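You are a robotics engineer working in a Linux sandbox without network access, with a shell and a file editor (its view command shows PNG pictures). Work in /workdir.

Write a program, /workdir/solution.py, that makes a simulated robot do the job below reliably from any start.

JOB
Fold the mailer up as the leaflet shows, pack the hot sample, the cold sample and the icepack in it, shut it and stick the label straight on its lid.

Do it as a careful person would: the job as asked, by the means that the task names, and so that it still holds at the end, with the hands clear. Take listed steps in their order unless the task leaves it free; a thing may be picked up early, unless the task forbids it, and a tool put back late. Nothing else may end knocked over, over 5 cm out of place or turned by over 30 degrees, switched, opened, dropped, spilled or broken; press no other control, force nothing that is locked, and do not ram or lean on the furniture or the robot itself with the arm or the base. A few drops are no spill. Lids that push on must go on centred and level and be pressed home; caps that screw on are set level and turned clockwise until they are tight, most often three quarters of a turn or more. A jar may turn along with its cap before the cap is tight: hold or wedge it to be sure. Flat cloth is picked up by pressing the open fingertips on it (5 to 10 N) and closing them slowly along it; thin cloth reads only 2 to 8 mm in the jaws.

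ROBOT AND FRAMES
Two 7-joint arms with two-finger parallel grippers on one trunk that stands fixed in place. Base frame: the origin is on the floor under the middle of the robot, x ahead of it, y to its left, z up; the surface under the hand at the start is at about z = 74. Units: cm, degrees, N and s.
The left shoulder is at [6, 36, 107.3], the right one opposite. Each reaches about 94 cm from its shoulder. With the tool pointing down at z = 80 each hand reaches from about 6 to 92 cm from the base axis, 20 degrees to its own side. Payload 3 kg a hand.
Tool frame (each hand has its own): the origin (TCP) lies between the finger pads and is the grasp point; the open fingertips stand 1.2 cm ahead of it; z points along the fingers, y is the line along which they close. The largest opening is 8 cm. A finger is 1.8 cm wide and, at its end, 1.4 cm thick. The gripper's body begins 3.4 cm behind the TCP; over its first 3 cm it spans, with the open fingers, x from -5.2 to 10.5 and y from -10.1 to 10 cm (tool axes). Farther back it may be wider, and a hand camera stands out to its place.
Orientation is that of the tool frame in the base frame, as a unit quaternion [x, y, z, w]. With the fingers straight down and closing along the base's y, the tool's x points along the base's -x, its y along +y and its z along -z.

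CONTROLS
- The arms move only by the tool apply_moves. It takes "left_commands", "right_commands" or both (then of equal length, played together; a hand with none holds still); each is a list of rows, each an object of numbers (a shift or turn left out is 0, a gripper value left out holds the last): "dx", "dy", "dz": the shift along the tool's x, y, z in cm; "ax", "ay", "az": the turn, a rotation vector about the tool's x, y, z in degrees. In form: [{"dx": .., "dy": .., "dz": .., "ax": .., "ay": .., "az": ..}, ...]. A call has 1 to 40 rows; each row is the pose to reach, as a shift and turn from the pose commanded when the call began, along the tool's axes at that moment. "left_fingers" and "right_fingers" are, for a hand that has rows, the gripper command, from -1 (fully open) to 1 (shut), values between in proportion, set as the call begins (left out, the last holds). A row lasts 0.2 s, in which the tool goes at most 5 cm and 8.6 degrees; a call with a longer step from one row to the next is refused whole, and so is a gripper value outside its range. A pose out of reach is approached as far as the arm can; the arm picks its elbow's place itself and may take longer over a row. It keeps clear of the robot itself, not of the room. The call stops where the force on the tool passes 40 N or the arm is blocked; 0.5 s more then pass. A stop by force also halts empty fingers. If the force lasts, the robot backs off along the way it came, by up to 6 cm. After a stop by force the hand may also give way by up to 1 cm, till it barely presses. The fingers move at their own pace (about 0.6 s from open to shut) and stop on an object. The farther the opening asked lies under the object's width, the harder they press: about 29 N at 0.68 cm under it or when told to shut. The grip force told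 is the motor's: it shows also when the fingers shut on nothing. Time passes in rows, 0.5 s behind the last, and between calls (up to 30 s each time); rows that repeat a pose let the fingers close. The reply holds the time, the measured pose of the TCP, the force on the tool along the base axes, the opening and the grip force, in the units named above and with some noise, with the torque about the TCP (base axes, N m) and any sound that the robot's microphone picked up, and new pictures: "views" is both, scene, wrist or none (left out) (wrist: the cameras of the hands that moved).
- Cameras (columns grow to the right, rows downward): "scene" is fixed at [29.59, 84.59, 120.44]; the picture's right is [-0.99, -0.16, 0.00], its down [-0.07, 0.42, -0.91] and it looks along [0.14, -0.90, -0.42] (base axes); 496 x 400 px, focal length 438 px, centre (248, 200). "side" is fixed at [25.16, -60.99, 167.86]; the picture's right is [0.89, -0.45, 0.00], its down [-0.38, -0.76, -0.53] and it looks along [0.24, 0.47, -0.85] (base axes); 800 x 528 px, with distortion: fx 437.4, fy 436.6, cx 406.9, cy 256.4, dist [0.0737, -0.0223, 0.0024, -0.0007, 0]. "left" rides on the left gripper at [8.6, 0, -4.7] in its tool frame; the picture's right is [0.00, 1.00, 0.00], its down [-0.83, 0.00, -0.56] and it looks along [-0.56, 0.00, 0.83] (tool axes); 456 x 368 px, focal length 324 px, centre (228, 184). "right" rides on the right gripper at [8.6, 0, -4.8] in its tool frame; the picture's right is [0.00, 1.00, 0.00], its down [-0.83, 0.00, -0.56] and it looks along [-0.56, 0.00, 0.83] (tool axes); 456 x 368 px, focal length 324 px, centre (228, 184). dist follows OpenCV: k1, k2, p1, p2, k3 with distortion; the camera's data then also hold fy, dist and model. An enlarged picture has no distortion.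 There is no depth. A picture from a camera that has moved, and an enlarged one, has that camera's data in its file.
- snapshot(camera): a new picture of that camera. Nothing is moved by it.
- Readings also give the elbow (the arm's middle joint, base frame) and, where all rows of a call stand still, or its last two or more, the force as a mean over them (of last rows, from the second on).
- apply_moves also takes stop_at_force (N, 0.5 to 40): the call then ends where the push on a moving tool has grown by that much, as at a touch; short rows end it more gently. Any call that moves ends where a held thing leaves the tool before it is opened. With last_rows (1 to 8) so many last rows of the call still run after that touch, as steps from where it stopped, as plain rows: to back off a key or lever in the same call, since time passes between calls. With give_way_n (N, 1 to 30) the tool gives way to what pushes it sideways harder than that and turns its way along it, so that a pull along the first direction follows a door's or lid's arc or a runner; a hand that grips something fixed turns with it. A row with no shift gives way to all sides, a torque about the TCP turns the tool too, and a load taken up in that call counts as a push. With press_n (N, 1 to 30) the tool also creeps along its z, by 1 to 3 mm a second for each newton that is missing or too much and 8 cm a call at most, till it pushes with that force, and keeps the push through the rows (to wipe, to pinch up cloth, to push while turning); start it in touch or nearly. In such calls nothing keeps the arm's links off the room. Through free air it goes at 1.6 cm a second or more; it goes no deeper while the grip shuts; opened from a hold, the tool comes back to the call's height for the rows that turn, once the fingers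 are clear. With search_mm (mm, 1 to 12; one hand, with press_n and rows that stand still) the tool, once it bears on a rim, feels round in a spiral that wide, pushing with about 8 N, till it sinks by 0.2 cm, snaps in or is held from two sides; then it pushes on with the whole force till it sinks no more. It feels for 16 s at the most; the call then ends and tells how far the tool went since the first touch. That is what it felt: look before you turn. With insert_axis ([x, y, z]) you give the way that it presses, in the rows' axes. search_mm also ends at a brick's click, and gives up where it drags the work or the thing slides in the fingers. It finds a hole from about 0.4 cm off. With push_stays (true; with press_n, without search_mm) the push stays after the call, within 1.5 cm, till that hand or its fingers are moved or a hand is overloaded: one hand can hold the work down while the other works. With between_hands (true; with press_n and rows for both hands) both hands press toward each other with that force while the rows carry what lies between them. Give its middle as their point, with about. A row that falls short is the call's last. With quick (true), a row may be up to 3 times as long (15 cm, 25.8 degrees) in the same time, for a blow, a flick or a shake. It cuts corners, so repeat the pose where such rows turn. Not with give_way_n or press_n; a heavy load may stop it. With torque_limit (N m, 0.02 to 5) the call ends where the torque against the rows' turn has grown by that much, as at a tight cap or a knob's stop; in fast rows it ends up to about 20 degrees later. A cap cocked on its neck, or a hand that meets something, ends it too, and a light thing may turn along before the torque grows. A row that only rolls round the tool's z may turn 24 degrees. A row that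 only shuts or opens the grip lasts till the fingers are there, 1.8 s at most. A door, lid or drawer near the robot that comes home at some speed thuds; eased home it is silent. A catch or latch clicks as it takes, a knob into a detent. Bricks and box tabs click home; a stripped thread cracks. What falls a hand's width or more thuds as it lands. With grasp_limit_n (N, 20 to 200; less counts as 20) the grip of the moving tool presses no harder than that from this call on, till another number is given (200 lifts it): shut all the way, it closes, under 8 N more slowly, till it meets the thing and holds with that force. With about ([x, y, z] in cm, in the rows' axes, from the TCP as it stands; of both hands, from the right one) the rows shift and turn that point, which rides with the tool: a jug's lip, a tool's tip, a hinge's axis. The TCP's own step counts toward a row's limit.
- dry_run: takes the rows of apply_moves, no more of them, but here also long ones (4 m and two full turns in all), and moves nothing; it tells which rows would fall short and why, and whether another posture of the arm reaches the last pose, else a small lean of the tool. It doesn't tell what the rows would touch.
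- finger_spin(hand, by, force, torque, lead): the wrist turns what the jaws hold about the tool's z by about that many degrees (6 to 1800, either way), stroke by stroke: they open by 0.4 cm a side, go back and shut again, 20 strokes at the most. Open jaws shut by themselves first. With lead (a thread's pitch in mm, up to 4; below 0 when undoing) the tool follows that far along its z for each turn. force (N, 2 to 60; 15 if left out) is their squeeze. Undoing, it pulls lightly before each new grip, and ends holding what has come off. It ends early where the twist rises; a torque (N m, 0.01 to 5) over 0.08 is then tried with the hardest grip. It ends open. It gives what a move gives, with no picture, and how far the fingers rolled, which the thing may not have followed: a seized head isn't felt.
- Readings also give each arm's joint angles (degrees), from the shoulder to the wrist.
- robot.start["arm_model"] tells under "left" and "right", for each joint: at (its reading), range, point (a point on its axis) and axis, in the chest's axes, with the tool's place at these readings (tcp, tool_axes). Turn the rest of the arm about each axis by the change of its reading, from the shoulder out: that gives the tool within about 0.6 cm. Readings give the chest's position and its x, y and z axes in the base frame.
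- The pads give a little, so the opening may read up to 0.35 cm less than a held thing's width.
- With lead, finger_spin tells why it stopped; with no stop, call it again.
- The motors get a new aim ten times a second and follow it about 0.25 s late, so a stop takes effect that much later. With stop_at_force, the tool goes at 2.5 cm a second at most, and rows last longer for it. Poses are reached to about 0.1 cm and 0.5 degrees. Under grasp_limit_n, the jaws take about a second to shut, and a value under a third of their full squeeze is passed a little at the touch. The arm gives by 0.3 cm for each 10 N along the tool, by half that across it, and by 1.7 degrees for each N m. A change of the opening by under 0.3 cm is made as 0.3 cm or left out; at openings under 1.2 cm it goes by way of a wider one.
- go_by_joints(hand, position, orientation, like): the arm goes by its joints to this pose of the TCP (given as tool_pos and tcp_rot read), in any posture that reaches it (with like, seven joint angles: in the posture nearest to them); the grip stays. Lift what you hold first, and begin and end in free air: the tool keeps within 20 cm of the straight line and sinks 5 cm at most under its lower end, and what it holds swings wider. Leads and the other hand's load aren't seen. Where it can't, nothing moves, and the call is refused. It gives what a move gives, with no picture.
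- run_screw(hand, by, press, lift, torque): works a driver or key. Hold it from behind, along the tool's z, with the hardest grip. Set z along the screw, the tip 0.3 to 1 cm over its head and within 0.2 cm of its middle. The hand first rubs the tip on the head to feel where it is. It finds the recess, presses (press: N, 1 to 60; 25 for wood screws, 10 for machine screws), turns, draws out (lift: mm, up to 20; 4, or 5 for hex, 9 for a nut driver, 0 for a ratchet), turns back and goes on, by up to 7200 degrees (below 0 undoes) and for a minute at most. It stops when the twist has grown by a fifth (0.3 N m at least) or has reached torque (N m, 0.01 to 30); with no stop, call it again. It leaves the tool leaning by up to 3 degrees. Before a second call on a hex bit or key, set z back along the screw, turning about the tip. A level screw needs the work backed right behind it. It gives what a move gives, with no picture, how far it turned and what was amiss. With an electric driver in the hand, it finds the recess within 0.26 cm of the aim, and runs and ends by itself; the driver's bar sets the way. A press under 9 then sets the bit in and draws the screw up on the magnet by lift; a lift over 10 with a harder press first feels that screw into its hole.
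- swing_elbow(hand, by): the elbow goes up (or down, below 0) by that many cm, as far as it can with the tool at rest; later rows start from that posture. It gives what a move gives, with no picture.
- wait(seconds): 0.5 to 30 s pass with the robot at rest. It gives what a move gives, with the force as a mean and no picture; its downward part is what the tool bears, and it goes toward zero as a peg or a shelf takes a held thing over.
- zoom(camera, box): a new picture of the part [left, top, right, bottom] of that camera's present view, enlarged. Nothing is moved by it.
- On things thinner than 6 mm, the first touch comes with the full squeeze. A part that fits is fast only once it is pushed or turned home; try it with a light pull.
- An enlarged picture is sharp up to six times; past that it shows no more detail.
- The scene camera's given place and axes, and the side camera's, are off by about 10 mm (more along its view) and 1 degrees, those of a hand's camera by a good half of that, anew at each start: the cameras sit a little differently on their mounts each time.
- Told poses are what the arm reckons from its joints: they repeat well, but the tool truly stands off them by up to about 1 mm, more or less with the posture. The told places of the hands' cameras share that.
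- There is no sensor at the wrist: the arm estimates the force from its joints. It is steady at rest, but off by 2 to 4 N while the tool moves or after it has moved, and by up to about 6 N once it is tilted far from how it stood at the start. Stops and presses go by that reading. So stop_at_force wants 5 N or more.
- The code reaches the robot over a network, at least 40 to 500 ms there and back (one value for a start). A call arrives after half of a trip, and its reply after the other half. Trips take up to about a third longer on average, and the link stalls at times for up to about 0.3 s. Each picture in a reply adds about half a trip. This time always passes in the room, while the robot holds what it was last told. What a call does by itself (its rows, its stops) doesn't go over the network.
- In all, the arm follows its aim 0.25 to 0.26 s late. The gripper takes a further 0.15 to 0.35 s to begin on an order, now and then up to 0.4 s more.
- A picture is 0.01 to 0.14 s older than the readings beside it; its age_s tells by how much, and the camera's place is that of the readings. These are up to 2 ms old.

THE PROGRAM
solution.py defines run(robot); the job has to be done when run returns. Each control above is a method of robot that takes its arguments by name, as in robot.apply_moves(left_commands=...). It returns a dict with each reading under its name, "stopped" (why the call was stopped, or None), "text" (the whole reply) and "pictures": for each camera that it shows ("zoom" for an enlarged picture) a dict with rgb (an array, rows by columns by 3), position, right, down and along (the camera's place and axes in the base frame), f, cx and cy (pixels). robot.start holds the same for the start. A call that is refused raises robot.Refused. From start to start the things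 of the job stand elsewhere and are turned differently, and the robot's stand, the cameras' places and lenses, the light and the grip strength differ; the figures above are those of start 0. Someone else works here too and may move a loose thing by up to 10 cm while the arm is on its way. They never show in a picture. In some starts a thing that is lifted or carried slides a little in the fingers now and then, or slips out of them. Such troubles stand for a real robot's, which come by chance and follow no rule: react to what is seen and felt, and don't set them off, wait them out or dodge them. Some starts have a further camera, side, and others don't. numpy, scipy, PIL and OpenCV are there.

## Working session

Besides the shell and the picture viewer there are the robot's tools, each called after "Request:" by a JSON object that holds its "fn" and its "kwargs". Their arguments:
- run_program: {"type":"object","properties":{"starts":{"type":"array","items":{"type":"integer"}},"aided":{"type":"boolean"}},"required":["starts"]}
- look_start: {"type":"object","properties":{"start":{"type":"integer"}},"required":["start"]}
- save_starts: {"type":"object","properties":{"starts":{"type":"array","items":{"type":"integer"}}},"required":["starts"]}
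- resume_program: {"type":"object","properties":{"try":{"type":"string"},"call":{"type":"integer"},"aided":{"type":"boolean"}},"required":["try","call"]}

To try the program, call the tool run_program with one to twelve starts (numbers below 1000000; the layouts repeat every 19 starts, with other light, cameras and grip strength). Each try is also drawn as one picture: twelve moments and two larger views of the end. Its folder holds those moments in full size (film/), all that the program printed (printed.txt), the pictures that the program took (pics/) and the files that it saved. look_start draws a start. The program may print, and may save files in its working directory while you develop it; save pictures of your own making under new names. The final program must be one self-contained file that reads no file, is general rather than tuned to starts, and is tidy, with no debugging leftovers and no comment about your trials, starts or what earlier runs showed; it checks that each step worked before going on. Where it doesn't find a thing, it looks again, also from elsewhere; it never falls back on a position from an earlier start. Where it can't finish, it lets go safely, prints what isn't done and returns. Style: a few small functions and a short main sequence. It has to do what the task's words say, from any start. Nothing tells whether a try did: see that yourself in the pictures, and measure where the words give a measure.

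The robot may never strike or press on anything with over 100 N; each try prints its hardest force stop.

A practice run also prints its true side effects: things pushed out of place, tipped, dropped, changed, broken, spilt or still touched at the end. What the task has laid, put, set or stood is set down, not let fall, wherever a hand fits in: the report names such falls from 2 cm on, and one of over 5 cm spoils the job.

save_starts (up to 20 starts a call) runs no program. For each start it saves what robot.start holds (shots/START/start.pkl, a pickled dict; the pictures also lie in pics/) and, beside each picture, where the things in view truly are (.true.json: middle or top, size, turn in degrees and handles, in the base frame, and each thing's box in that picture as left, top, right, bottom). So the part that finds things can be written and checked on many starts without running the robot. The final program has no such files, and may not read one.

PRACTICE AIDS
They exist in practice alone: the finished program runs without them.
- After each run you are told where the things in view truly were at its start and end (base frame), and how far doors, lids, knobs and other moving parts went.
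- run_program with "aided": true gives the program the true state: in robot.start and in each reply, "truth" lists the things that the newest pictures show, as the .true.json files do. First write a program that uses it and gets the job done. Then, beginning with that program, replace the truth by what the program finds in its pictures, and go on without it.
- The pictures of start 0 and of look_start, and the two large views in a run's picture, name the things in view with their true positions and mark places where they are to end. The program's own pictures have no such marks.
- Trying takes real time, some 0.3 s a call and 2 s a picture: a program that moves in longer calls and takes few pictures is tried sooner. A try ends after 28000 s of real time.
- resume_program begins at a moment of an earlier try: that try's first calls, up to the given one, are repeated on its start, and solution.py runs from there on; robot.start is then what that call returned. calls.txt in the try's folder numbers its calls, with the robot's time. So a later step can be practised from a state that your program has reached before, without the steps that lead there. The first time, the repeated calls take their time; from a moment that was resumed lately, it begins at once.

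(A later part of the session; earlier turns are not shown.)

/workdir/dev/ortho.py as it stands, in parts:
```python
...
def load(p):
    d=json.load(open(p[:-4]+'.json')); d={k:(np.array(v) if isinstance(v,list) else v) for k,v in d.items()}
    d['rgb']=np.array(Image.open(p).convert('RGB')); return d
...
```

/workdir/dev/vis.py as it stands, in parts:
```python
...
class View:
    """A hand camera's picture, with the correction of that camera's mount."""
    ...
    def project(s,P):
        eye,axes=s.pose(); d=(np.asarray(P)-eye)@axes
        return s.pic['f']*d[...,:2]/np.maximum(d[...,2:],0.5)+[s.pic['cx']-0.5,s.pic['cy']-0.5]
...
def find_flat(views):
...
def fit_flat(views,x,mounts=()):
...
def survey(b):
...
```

```bash
cd /workdir; cat dev/kin.py dev/emu.py dev/arms.py dev/layouts.py dev/ortho.py dev/mont.py; ls runs | tail -50; ls start0/pics; ls shots/0 shots/0/*
```

```text
import numpy as np,pickle
from scipy.spatial.transform import Rotation as Rot
S=pickle.load(open('/workdir/shots/0/start.pkl','rb'))
AM=S['arm_model']; CH=np.array([0,0,107.3])
def rodr(a,t):
    K=np.array([[0,-a[2],a[1]],[a[2],0,-a[0]],[-a[1],a[0],0]]); return np.eye(3)+np.sin(t)*K+(1-np.cos(t))*K@K
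class Arm:
    def __init__(s,h):
        m=AM[h]; s.h=h; s.q0=np.array(m['at']); s.lim=np.array(m['range']); s.pt=np.array(m['point'])+CH
        s.ax=np.array(m['axis']); s.ax/=np.linalg.norm(s.ax,axis=1)[:,None]; s.tcp=np.array(m['tcp'])+CH; s.R0=np.array(m['tool_axes']).T
    def fk(s,q):
        R=np.eye(3); t=np.zeros(3); P=[];A=[]
        for i in range(7):
            P.append(R@s.pt[i]+t); A.append(R@s.ax[i])
            r=rodr(s.ax[i],np.radians(q[i]-s.q0[i])); t=t+R@(s.pt[i]-r@s.pt[i]); R=R@r
        return R@s.tcp+t,R@s.R0,np.array(P),np.array(A)
    def ik(s,p,R,q=None,it=60,pref=None):
        q=(s.q0 if q is None else np.array(q,float)).copy(); mid=s.lim.mean(1); half=(s.lim[:,1]-s.lim[:,0])/2
        for k in range(it):
            pp,RR,P,A=s.fk(q)
            e=np.r_[(p-pp)/30,Rot.from_matrix(R@RR.T).as_rotvec()]
            J=np.vstack([np.cross(A,pp-P).T/30,A.T])
            Ji=J.T@np.linalg.inv(J@J.T+1e-4*np.eye(6))
            x=(q-mid)/half; g=-0.5*x**7
            if pref is not None: g=g+0.05*np.radians(pref-q)
            d=Ji@e+(np.eye(7)-Ji@J)@g*(1 if k<it-8 else 0)
            d*=min(1,0.3/(np.abs(d).max()+1e-9))
            q=np.clip(q+np.degrees(d),s.lim[:,0],s.lim[:,1])
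        pp,RR,P,A=s.fk(q)
        return q,np.linalg.norm(p-pp)+np.degrees(Rot.from_matrix(R@RR.T).magnitude())*0.3,min((q-s.lim[:,0]).min(),(s.lim[:,1]-q).min())
ARM={h:Arm(h) for h in('left','right')}
if __name__=='__main__':
    np.set_printoptions(precision=1,suppress=True,linewidth=200)
    print(ARM['right'].fk([31.0, -0.3, 12.4, 137.3, 24.0, 70.9, 29.5])[:3])
    print(ARM['left'].fk([-78.1, -96.3, 78.9, 125.5, 82.8, 110.3, 118.7])[0])
    exec(open('/workdir/dev/lib0.py').read()); exec(open('/workdir/dev/lib1.py').read())
    np.set_printoptions(precision=0,suppress=True,linewidth=200)
    a=ARM['right']
    for x in (35,45,55):
      for nm,ax in (('toward robot',[0,-1,0]),('away',[0,1,0]),('to own side',[1,0,0]),('to other side',[-1,0,0])):
        out=[]
        q=None
        for lean in (0,20,40,60,80):
            R=rot(ax,lean)@frame(-Z,x=[-1,0,0]); q,e,mg=a.ik(np.array([x,0,80.]),R,q); out.append(f'{lean}:{e:.1f}/{mg:.0f}')
        print(x,nm,out,q)
import sys; sys.path.insert(0,'/workdir/dev')
from kin import *
exec(open('/workdir/dev/lib0.py').read()); exec(open('/workdir/dev/lib1.py').read())
np.set_printoptions(precision=0,suppress=True,linewidth=200)
def follow(a,q,p,R,W=np.ones(7),sc_=100):
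    q=np.array(q,float); p0,R0,_,_=a.fk(q); rv=Rot.from_matrix(R@R0.T).as_rotvec()
    n=int(max(np.linalg.norm(p-p0)/1,np.degrees(np.linalg.norm(rv))/2,1))+1
    for i in range(1,n+1):
        pt=p0+(p-p0)*i/n; Rt=Rot.from_rotvec(rv*i/n).as_matrix()@R0
        for k in range(3):
            pp,RR,P,A=a.fk(q); e=np.r_[(pt-pp)/sc_,Rot.from_matrix(Rt@RR.T).as_rotvec()]
            J=np.vstack([np.cross(A,pp-P).T/sc_,A.T])*W
            q=q+np.degrees(W*(J.T@np.linalg.solve(J@J.T+1e-6*np.eye(6),e)))
    return q
if __name__=='__main__':
    a=ARM['left']
    obs=[[-1.9,-20.5,45.3,158.1,23.2,39.2,25.9],[14,9,9,161,103,36,-74],[20,-2,15,161,99,32,-55],[22,5,16,156,107,29,-61],[28,17,19,144,118,23,-66],[49,18,7,144,77,9,-17]]
    for q0,q1 in zip(obs,obs[1:]):
        p,R,P,A=a.fk(q1); print(q1,follow(a,q0,p,R),'elbow',P[3],'wrist',P[5],'tcp',p,'z',R[:,2]*100)
from emu import *
def pts(h,q):
    a=ARM[h]; p,R,P,A=a.fk(q)
    return dict(sh=P[1],el=P[3],wr=P[5],j7=P[6],fl=p-R[:,2]*10.3,tcp=p)
def segd(a,b,c,d):
    t=np.linspace(0,1,15)[:,None]; A=a+(b-a)*t; C=c+(d-c)*t
    return np.linalg.norm(A[:,None]-C[None],axis=2).min()
SEG=[('el','wr'),('wr','j7'),('j7','fl'),('fl','tcp')]
def dist(ql,qr,full=False):
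    L=pts('left',ql);R=pts('right',qr)
    D=np.array([[segd(L[a],L[b],R[c],R[d]) for c,d in SEG] for a,b in SEG])
    return D if full else D[:3,:3].min()
def swivel(h,q):
    P=ARM[h].fk(q)[2]; d=unit(P[5]-P[1]); e=P[3]-P[1]; e-=d*(e@d); up=unit(Z-d*d[2]); side=np.cross(up,d)*(1 if h=='left' else -1)
    return np.degrees(np.arctan2(e@side,e@up))
def posture(h,p,R,sw):
    a=ARM[h]; q,_,_=a.ik(p,R,[25,-15,0,150,0,40,25])
    for k in range(400):
        an=swivel(h,q)
        if abs(an-sw)<0.6: break
        pp,RR,P,A=a.fk(q); J=np.vstack([np.cross(A,pp-P).T/100,A.T]); n=np.linalg.svd(J)[2][-1]
        q=follow(a,q+n*np.sign((swivel(h,q+n)-an)*(sw-an)),p,R)
    return q
if __name__=='__main__':
    np.set_printoptions(precision=1)
    ql=[79.1, 36.4, -34.4, 125.6, 42.0, 30.0, 15.4]; qr=[30.6, 16.5, 1.7, 157.3, -7.1, 6.0, -53.5]
    print(pts('left',ql),pts('right',qr),sep='\n'); print(dist(ql,qr,True)); print(swivel('left',ql),swivel('right',qr))
    m=M((42,2),3); ql=posture('left',m.p(-5.9,7,4.5),tool(m,1,90),0); qr=posture('right',m.p(0,-27,20),tool(m,-1),0)
    qr=follow(ARM['right'],qr,*at(m.p(0,-20,3),tool(m,-1))); qr=follow(ARM['right'],qr,*at(m.p(0,0,3),tool(m,-1)))
    print(ql,qr,swivel('right',qr)); print(dist(ql,qr,True))
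import pickle,json,glob,numpy as np,cv2
img=np.full((4*330,5*330,3),255,np.uint8)
def rect(c,s,yaw):
    a=np.radians(yaw); R=np.array([[np.cos(a),-np.sin(a)],[np.sin(a),np.cos(a)]])
    return np.array([c[:2]+R@np.array([i*s[0]/2,j*s[1]/2]) for i,j in((1,1),(1,-1),(-1,-1),(-1,1))])
half=[(-12.2,0),(-12.2,13),(-10.3,15.35),(-6.15,15.35),(-5.95,10.3),(-5.95,16.6),(-5.3,23.3),(5.3,23.3),(5.95,16.6),(5.95,10.3),(6.15,15.35),(10.3,15.35),(12,10),(12.3,9.2),(17,14.5),(20.9,14.5),(22.75,9.2),(23.7,8.65),(29.3,8.65)]
out=np.array(half+[(u,-v) for u,v in half[::-1]])
for i in range(19):
    th={}
    for f in glob.glob(f'shots/{i}/pics/*.true.json'):
        for t in json.load(open(f))['things']: th[t['name']]=t
    ox,oy=(i%5)*330,(i//5)*330
    px=lambda P:np.array([[ox+165-2.5*p[1],oy+320-2.9*p[0]*2.5/2.9] for p in P],np.int32)
    cv2.rectangle(img,(ox,oy),(ox+329,oy+329),(200,200,200)); cv2.putText(img,str(i),(ox+5,oy+20),0,0.7,(0,0,0),2)
    for x in range(20,100,20): cv2.polylines(img,[px([(x,-60),(x,60)])],0,(225,225,225))
    for y in range(-60,61,20): cv2.polylines(img,[px([(10,y),(100,y)])],0,(225,225,225))
    m=th['mailer']; a=np.radians(m['yaw']+90); R=np.array([[np.cos(a),-np.sin(a)],[np.sin(a),np.cos(a)]])
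    B=np.array(m['centre'][:2])+out@R.T
    cv2.polylines(img,[px(B)],1,(200,80,0),2)
    line=f"{i}: box {m['centre'][:2]} psi {m['yaw']+90:.0f} minx {B[:,0].min():.1f}"
    t=th.get('sample tray')
    if t: Q=rect(np.array(t['centre']),t['size'],t['yaw']); cv2.polylines(img,[px(Q)],1,(0,150,0),2); line+=f" tray ymin {Q[:,1].min():.0f} at x {Q[Q[:,1].argmin(),0]:.0f} xmin {Q[:,0].min():.0f}"
    t=th.get('label')
    if t:
        a=np.radians(t['yaw']); c=np.array(t['centre'][:2])+3.35*np.array([-np.sin(a),np.cos(a)])
        Q=rect(c,(12,11.8),t['yaw']); cv2.polylines(img,[px(Q)],1,(0,0,0),2); cv2.polylines(img,[px(rect(np.array(t['centre']),t['size'],t['yaw']))],1,(0,0,255),1); line+=f" feeder ymax {Q[:,1].max():.0f} x {Q[:,0].min():.0f}..{Q[:,0].max():.0f}"
    t=th.get('sample box leaflet')
    if t:
        Q=rect(np.array(t['centre']),(t['size'][0],t['size'][1]) if 'size' in t else (36,10),t['yaw']); cv2.polylines(img,[px(Q)],1,(150,0,150),2); line+=f" leaflet {t['centre']} {t.get('size')} {t['yaw']}"
    print(line)
cv2.imwrite('/tmp/lay.png',img)
import numpy as np, json, cv2
from PIL import Image
def load(p):
    d=json.load(open(p[:-4]+'.json')); d={k:(np.array(v) if isinstance(v,list) else v) for k,v in d.items()}
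    d['rgb']=np.array(Image.open(p).convert('RGB')); return d
def proj(c,P):
    d=P-c['position']; z=d@c['along']; x=d@c['right']/z; y=d@c['down']/z
    if 'dist' in c:
        k1,k2,p1,p2,k3=c['dist']; r=x*x+y*y; g=1+k1*r+k2*r*r+k3*r**3
        x,y=x*g+2*p1*x*y+p2*(r+2*x*x),y*g+p1*(r+2*y*y)+2*p2*x*y
    return np.stack([c['f']*x+c['cx']-.5,c.get('fy',c['f'])*y+c['cy']-.5],-1)
def ortho(c,cen,ang,z,u=(-14,31),v=(-26,26),s=25):
    U,V=np.meshgrid(np.arange(u[1],u[0],-1/s),np.arange(v[1],v[0],-1/s),indexing='ij')
    a=np.radians(ang)
    P=np.stack([cen[0]+U*np.cos(a)-V*np.sin(a),cen[1]+U*np.sin(a)+V*np.cos(a),np.full(U.shape,z)],-1)
    q=proj(c,P).astype(np.float32)
    im=cv2.remap(c['rgb'],q[...,0],q[...,1],cv2.INTER_CUBIC)
    return im
def grid(im,u=(-14,31),v=(-26,26),s=25,st=2):
    im=im.copy(); o=im.copy()
    for k in range(int(u[0]),int(u[1])+1):
        if k%st==0:
            y=int((u[1]-k)*s); cv2.line(o,(0,y),(im.shape[1],y),(255,255,0),1); cv2.putText(im,str(k),(0,y),0,0.45,(255,0,0),1)
    for k in range(int(v[0]),int(v[1])+1):
        if k%st==0:
            x=int((v[1]-k)*s); cv2.line(o,(x,0),(x,im.shape[0]),(255,255,0),1); cv2.putText(im,str(k),(x,12),0,0.45,(255,0,0),1)
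    return cv2.addWeighted(im,0.75,o,0.25,0)
import sys,glob
from PIL import Image,ImageDraw
def mont(fs,out,cols=3,W=None):
    ims=[Image.open(f).convert('RGB') for f in fs]
    if W is None: W=max(i.size[0] for i in ims)
    ims=[i.resize((W,int(i.size[1]*W/i.size[0])),Image.LANCZOS) if i.size[0]!=W else i for i in ims]
    H=max(i.size[1] for i in ims)
    M=Image.new('RGB',(W*cols,H*((len(ims)+cols-1)//cols)))
    for k,(f,i) in enumerate(zip(fs,ims)):
        d=ImageDraw.Draw(i); t=f.split('/')[-1][:-4]; d.rectangle([0,0,6*len(t)+4,12],fill='black'); d.text((2,0),t,fill='yellow')
        M.paste(i,(k%cols*W,k//cols*H))
    M.save(out,quality=88)
if __name__=='__main__':
    mont(sys.argv[4:],sys.argv[1],int(sys.argv[2]),int(sys.argv[3]) or None)
057_start16
058_start16
059_start16
060_start16
061_start16
062_start16
063_start16
064_start16
065_start16
066_start16
067_start16
068_start16
069_start16
070_start16
071_start16
072_start16
073_start1
073_start14
073_start16
073_start7
074_start16
075_start16
076_start16
077_start16
078_start16
079_start16
080_start16
081_start16
082_start16
083_start16
084_start16
085_start16
086_start16
087_start16
088_start16
089_start16
090_start16
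091_start16
092_start16
093_start16
094_start0
094_start1
094_start11
094_start12
094_start2
094_start3
094_start4
094_start5
094_start7
094_start9
000_left.json
000_left.png
000_right.json
000_right.png
000_scene.json
000_scene.png
000_side.json
000_side.png
shots/0/start.pkl

shots/0:
pics
start.pkl

shots/0/pics:
000_left.json
000_left.png
000_left.true.json
000_right.json
000_right.png
000_right.true.json
000_scene.json
000_scene.png
000_scene.true.json
000_side.json
000_side.png
000_side.true.json
```

```bash
cd /workdir; cat > /tmp/sv.py <<'E'
import pickle,numpy as np,sys
from PIL import Image,ImageDraw
S=[0,1,2,3,4,5,7,9,11,12]
for k,name in ((0,'wide'),(2,'near')):
    M=Image.new('RGB',(456*4,368*5))
    for i,s in enumerate(S):
        D=pickle.load(open(f'runs/094_start{s}/survey.pkl','rb'))
        for j,h in enumerate(('left','right')):
            im=Image.fromarray(np.asarray(D['pics'][k][h]['rgb'])); ImageDraw.Draw(im).text((3,3),f'{s} {h}',fill='yellow')
            M.paste(im,((i%2*2+j)*456,i//2*368))
    M.save(f'/tmp/{name}.jpg',quality=88)
D=pickle.load(open(f'runs/094_start0/survey.pkl','rb'))
for n,t in D['truth'].items():
    if not n.startswith('mailer '): print(n,t)
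print(D['pics'][0]['left'].keys())
E
python3 /tmp/sv.py
```

```text
mailer {'name': 'mailer', 'centre': [39.8, -4.2, 74.1], 'size': [20.6, 11.8, 0.3], 'yaw': -117.0, 'tilt': 0, 'foot_top_z': [74.0, 74.3]}
hot sample {'name': 'hot sample', 'centre': [46.4, 27.9, 75.2], 'size': [8.2, 4.0, 1.7], 'yaw': 55.0, 'tilt': 0, 'foot_top_z': [74.4, 76.1]}
cold sample {'name': 'cold sample', 'centre': [40.1, 31.9, 75.2], 'size': [8.2, 4.0, 1.7], 'yaw': 58.0, 'tilt': 0, 'foot_top_z': [74.4, 76.1]}
icepack {'name': 'icepack', 'centre': [33.7, 35.8, 75.2], 'size': [8.2, 4.4, 1.7], 'yaw': 61.0, 'tilt': 0, 'foot_top_z': [74.4, 76.1]}
label {'name': 'label', 'centre': [46.7, -46.4, 81.5], 'size': [6.0, 10.0, 0.0], 'yaw': -66.0, 'tilt': 0, 'foot_top_z': [81.4, 81.6]}
label feeder {'name': 'label feeder', 'centre': [49.8, -45.0, 77.7], 'size': [12.0, 11.8, 7.5], 'yaw': -66.0, 'tilt': 0, 'foot_top_z': [74.0, 81.5]}
sample tray {'name': 'sample tray', 'centre': [40.1, 31.9, 74.4], 'size': [15.0, 24.0, 0.9], 'yaw': 58.0, 'tilt': 0, 'foot_top_z': [74.0, 74.9]}
yellow t-shirt {'name': 'yellow t-shirt', 'centre': [74.8, -67.6, 77.6], 'corners': [[68.9, -74.9, 74.9], [79.6, -75.3, 74.6], [85.2, -62.6, 75.2], [70.0, -57.6, 75.0]], 'top_z': 85.3, 'own_corners': [[71.2, -62.0, 74.6], [72.7, -65.9, 74.6], [69.8, -75.4, 74.9], [84.1, -63.8, 74.5]], 'lies_open': 0.25, 'neck': [79.3, -75.5, 75.3]}
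dict_keys(['position', 'right', 'down', 'along', 'f', 'cx', 'cy', 'age_s', 'rgb'])
```

View /tmp/wide.jpg

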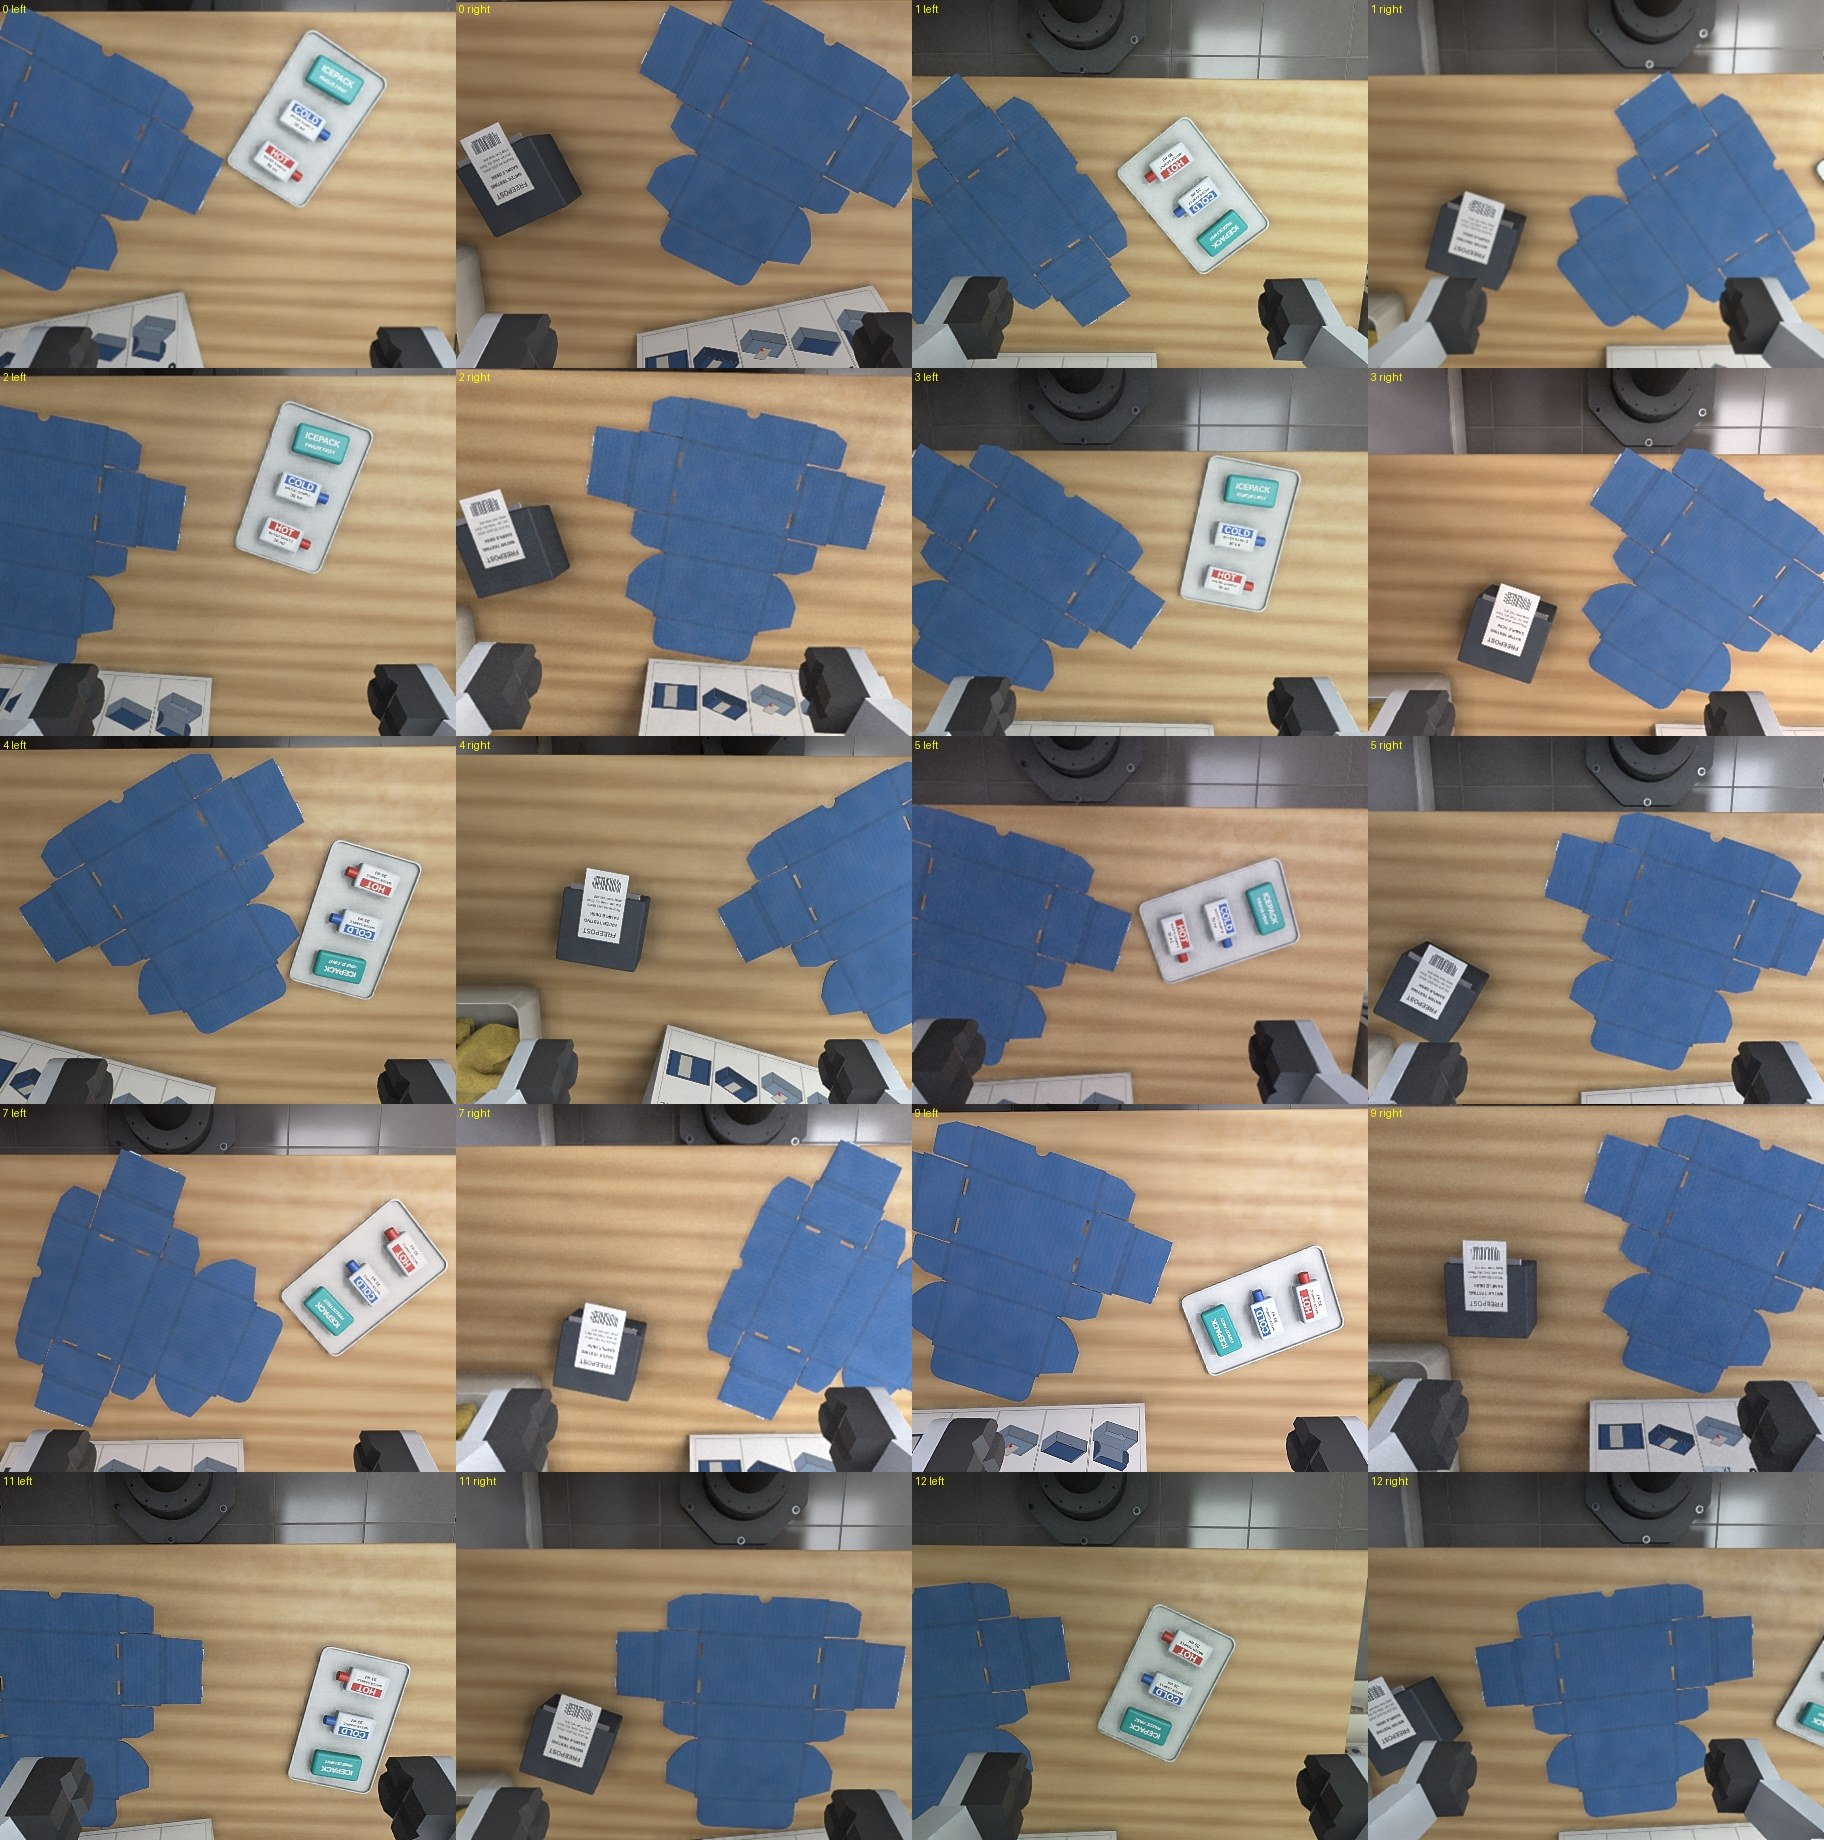

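View /tmp/near.jpg

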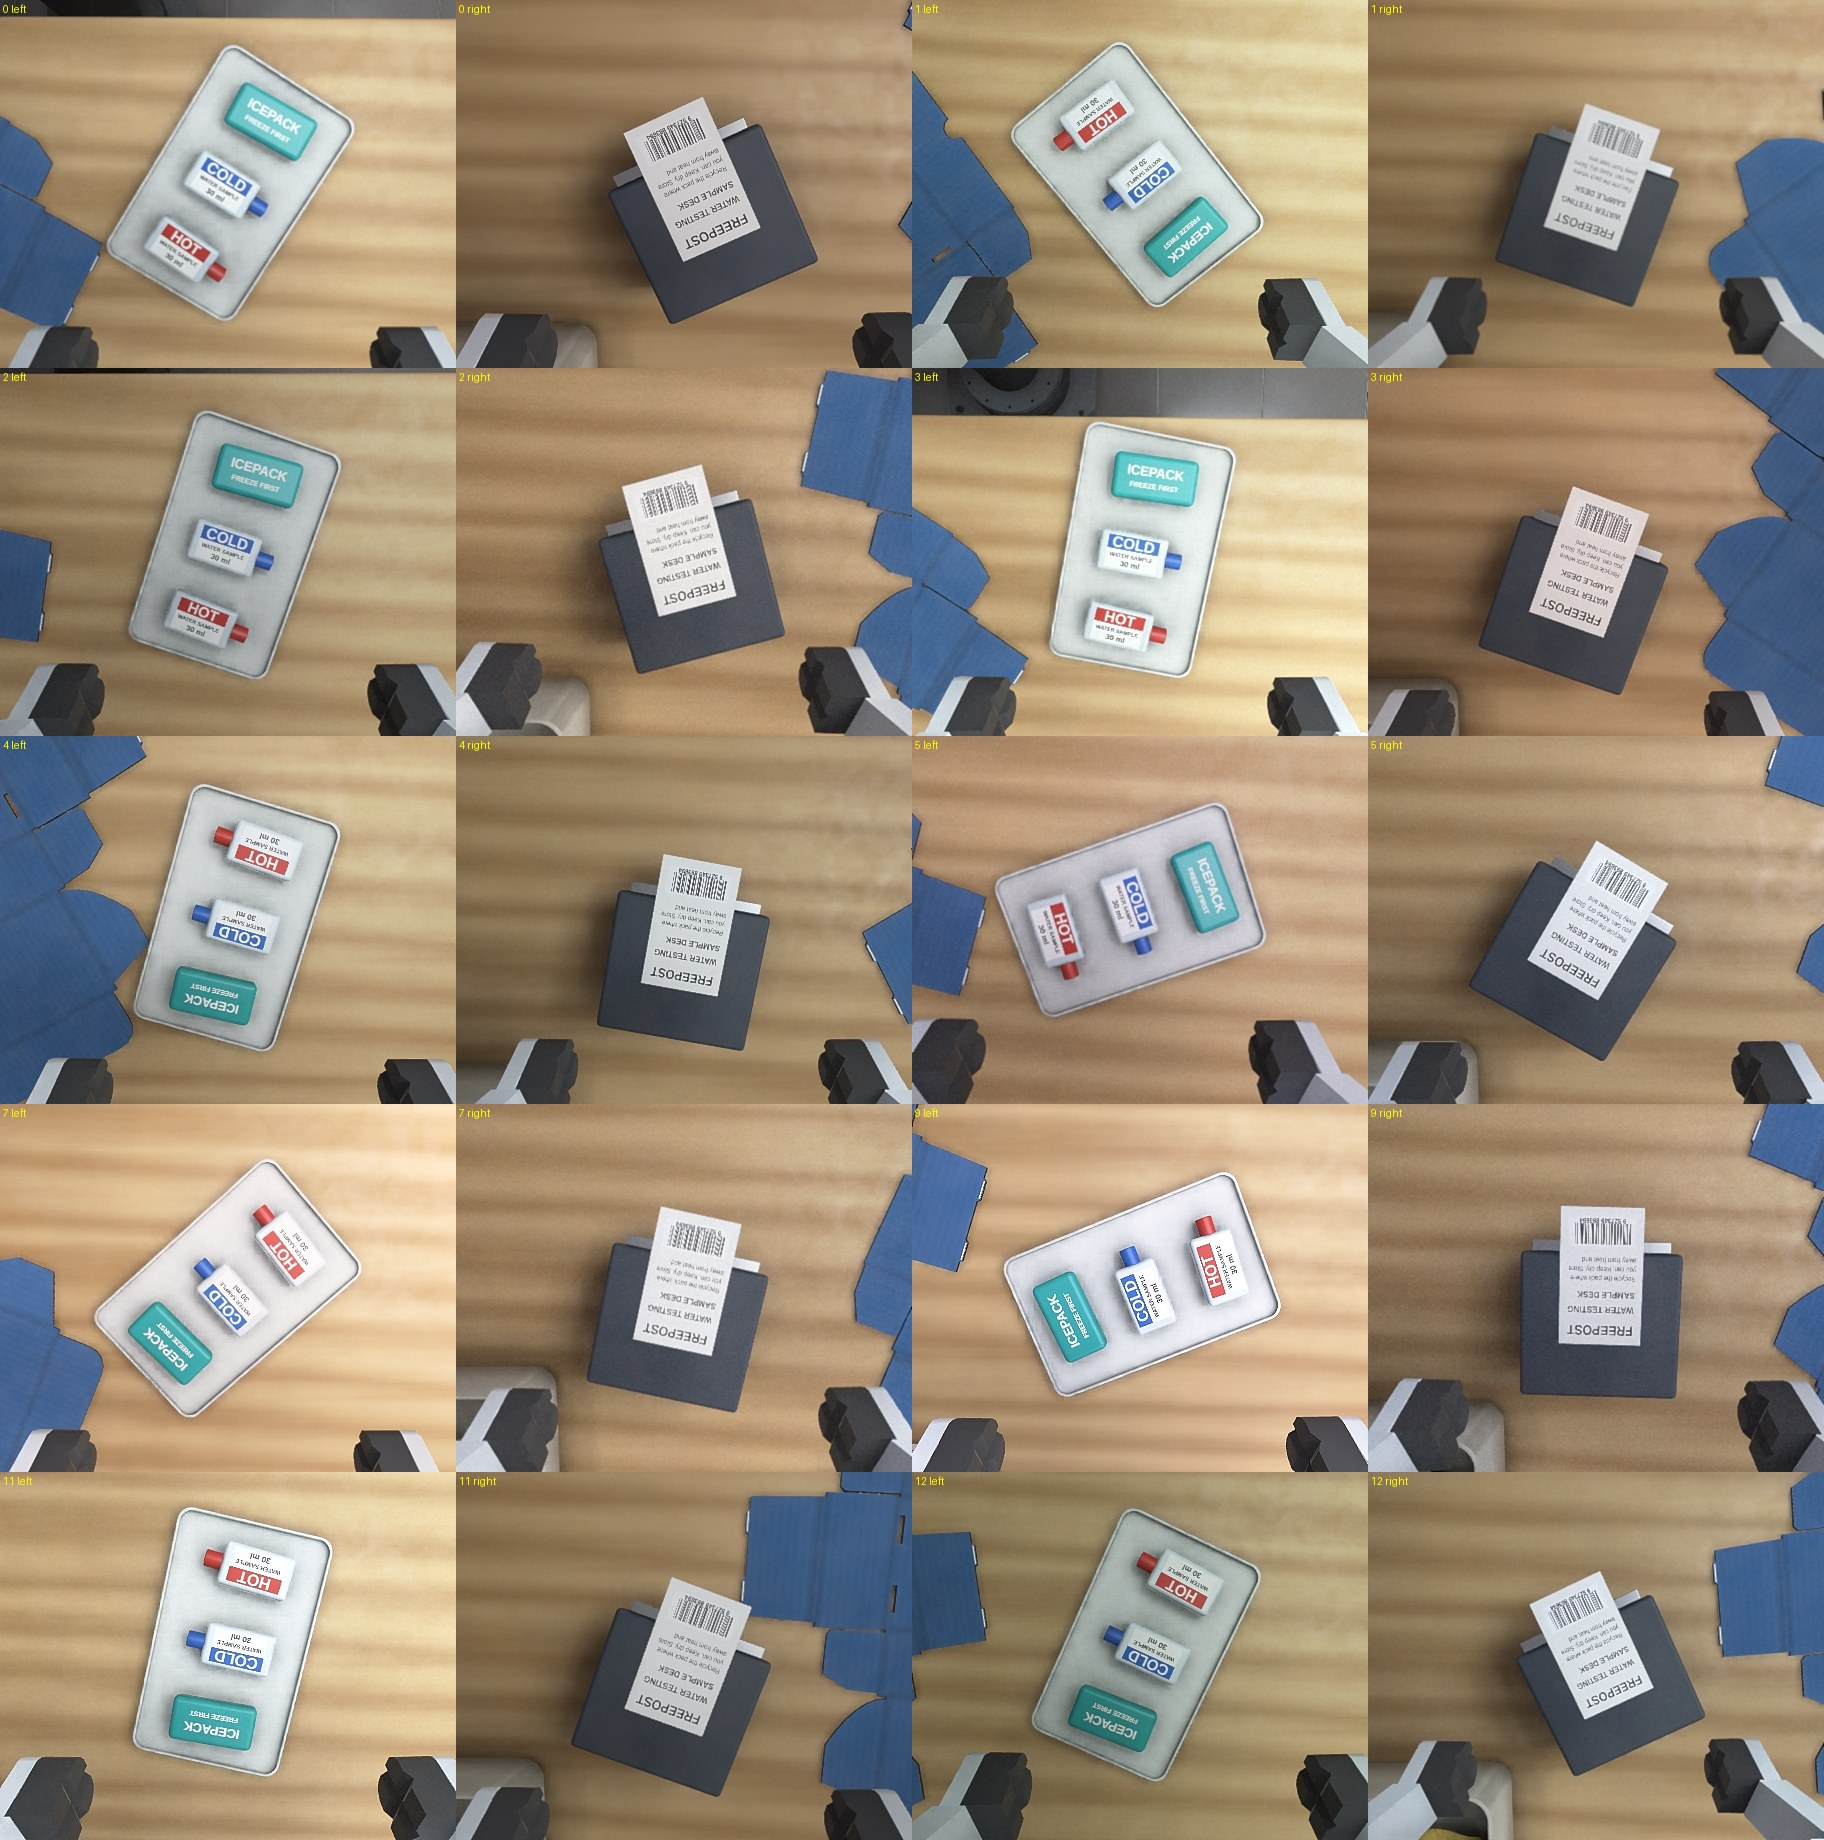

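```bash
cd /workdir; cat > /tmp/it.py <<'E'
import pickle,numpy as np,sys,cv2
exec(open('dev/lib0.py').read()); exec(open('dev/lib1.py').read()); exec(open('dev/vis.py').read())
S=[0,1,2,3,4,5,7,9,11,12]
acc={}; CAL={}
for s in S:
    D=pickle.load(open(f'runs/094_start{s}/survey.pkl','rb')); T=D['truth']
    mt={'left':np.zeros(6),'right':np.zeros(6)}
    V=[View(D['pics'][k][h],mt[h]) for k in (0,1) for h in mt]
    x=find_flat(V[:2]); x,f,seen,_=fit_flat(V,x[1:],list(mt.values()))
    CAL[s]=(x[:3],mt)
    print(s,x[:3]-[*T['mailer']['centre'][:2],T['mailer']['yaw']+90],np.median(abs(f)).round(2),len(f),mt['left'],mt['right'],round(V[0].pic['f']))
    for n,h,z in (('hot sample','left',76.1),('cold sample','left',76.1),('icepack','left',76.1),('label','right',81.5)):
        v=View(D['pics'][2][h],mt[h]); m=M(T[n]['centre'],T[n]['yaw'],z)
        U,W=np.meshgrid(np.arange(-7,7,0.04),np.arange(7,-7,-0.04))
        q=v.project(m.o+U[...,None]*m.u+W[...,None]*m.v).astype(np.float32)
        acc.setdefault(n,[]).append(cv2.remap(v.rgb,q[...,0],q[...,1],cv2.INTER_CUBIC).astype(float))
pickle.dump(CAL,open('/tmp/cal.pkl','wb'))
ims=[]
for n,a in acc.items():
    im=np.mean(a,0).astype(np.uint8); o=im.copy()
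    for k in range(-6,7):
        c=int((k+7)*25); cv2.line(o,(c,0),(c,349),(255,255,0) if k else (255,0,255),1); cv2.line(o,(0,c),(349,c),(255,255,0) if k else (255,0,255),1)
    ims.append(cv2.addWeighted(im,0.7,o,0.3,0))
cv2.imwrite('/tmp/it.png',cv2.resize(np.hstack(ims),None,fx=1.3,fy=1.3)[...,::-1])
E
time python3 /tmp/it.py; ls runs/090_start16/pics | head -30; ls runs/093_start16/pics | wc -l
```

```text
0 [-0.18  0.01 -0.62] 0.18 945 [-0.21 -0.65  0.4   0.01 -0.07  0.2 ] [-0.34 -0.12  1.21 -0.5  -0.4   0.54] 324
1 [ 0.08  0.05 -0.25] 0.14 953 [ 0.14  0.38 -0.49  0.15  0.16 -0.45] [-0.24  0.11 -1.11 -0.51 -0.02  0.17] 324
2 [-0.06 -0.06 -0.51] 0.15 967 [-0.24  0.09  0.12  0.11 -0.32  0.03] [ 0.28  0.38 -0.08 -0.38  0.18 -0.71] 324
3 [-0.14 -0.05  0.38] 0.13 933 [-0.18 -0.47 -0.34 -0.17  0.29 -0.11] [ 0.58 -0.97 -0.5   0.07 -0.17 -0.16] 324
4 [ 0.   -0.08 -0.33] 0.16 971 [-0.42 -0.59  0.35 -0.17 -0.31  0.21] [-0.44 -0.48 -0.85  0.43  0.11 -0.27] 324
5 [-0.09  0.12  0.1 ] 0.25 939 [ 0.46  0.25  0.05 -0.43  0.25 -0.61] [-0.17 -0.31  0.36 -0.53  0.42  0.12] 324
7 [0.08 0.07 0.55] 0.14 983 [ 0.08 -0.93 -0.11 -0.15 -0.01 -0.33] [-0.15  0.4   0.1  -0.13 -0.02 -0.13] 324
9 [-0.   -0.08 -0.93] 0.2 986 [-0.05 -0.21  0.94 -0.35 -0.19  0.83] [-0.12  0.52  0.37 -0.19 -0.52  0.46] 324
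11 [0.04 0.18 1.74] 0.24 964 [-0.71  0.37  0.82  0.21  0.27 -1.34] [-0.72 -0.3   0.93 -0.56  0.68 -1.55] 324
12 [-0.07  0.15  0.29] 0.24 923 [-1.23  0.37  0.09  0.41  0.86 -1.06] [-0.27  0.12 -1.58 -0.66  1.2  -0.21] 324
249_right.json
249_right.png
250_right.json
250_right.png
251_scene.json
251_scene.png
252_zoom.json
252_zoom.png
253_side.json
253_side.png
254_zoom.json
254_zoom.png
255_right.json
255_right.png
256_zoom.json
256_zoom.png
257_zoom.json
257_zoom.png
258_right.json
258_right.png
259_zoom.json
259_zoom.png
260_zoom.json
260_zoom.png
261_right.json
261_right.png
262_zoom.json
262_zoom.png
263_zoom.json
263_zoom.png
50
real	0m6.216s
user	0m7.327s
sys	0m0.593s
```

View /tmp/it.png

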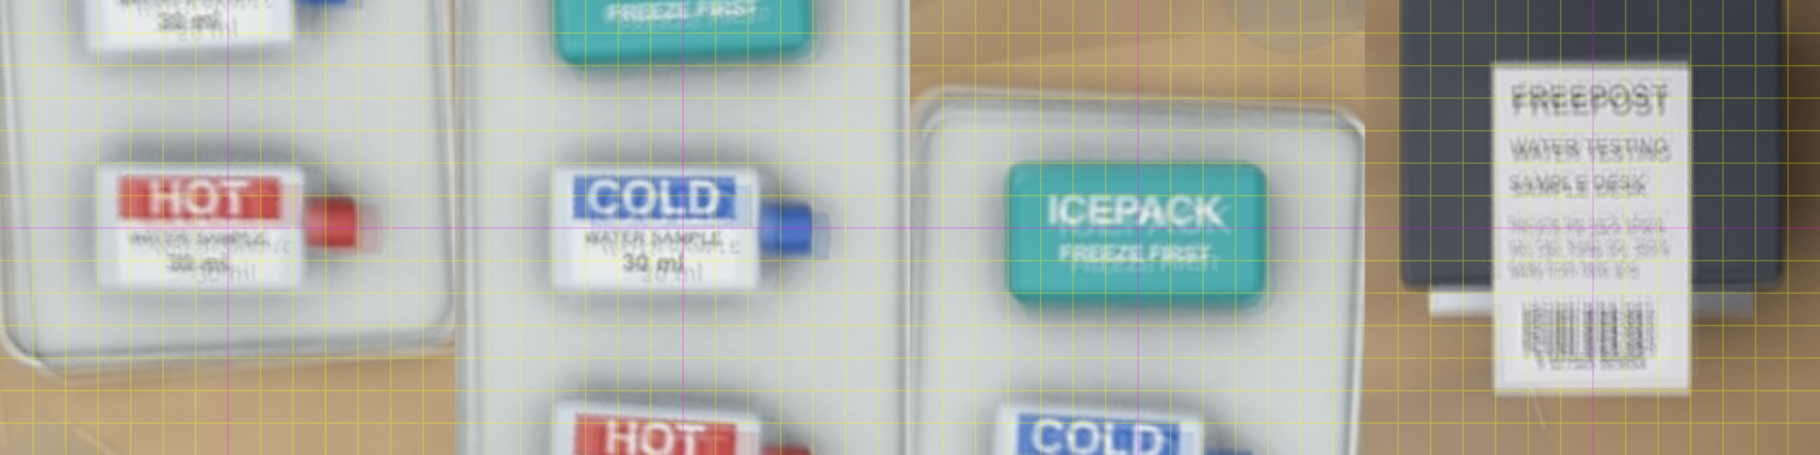

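```bash
cd /workdir; for r in 083 084 085 086 087 088 089 090 091 092 093; do echo $r $(ls runs/${r}_start16/pics | grep -E 'left|right' | grep png | wc -l) $(ls runs/${r}_start16/pics | grep -E 'left|right' | grep png | head -1) $(ls runs/${r}_start16/pics | grep -E 'left|right' | grep png | tail -1); done; python3 dev/mont.py /tmp/a.jpg 5 360 $(ls runs/085_start16/pics/*left.png | head -10) $(ls runs/089_start16/pics/*{left,right}.png | head -4) $(ls runs/093_start16/pics/*right.png | tail -6)
```

```text
083 16 162_left.png 194_right.png
084 29 151_left.png 200_right.png
085 8 201_left.png 205_right.png
086 24 204_left.png 216_right.png
087 10 217_left.png 221_right.png
088 5 222_left.png 228_right.png
089 9 224_left.png 246_right.png
090 5 249_right.png 261_right.png
091 6 263_right.png 278_right.png
092 2 264_right.png 265_right.png
093 9 264_right.png 289_right.png
```

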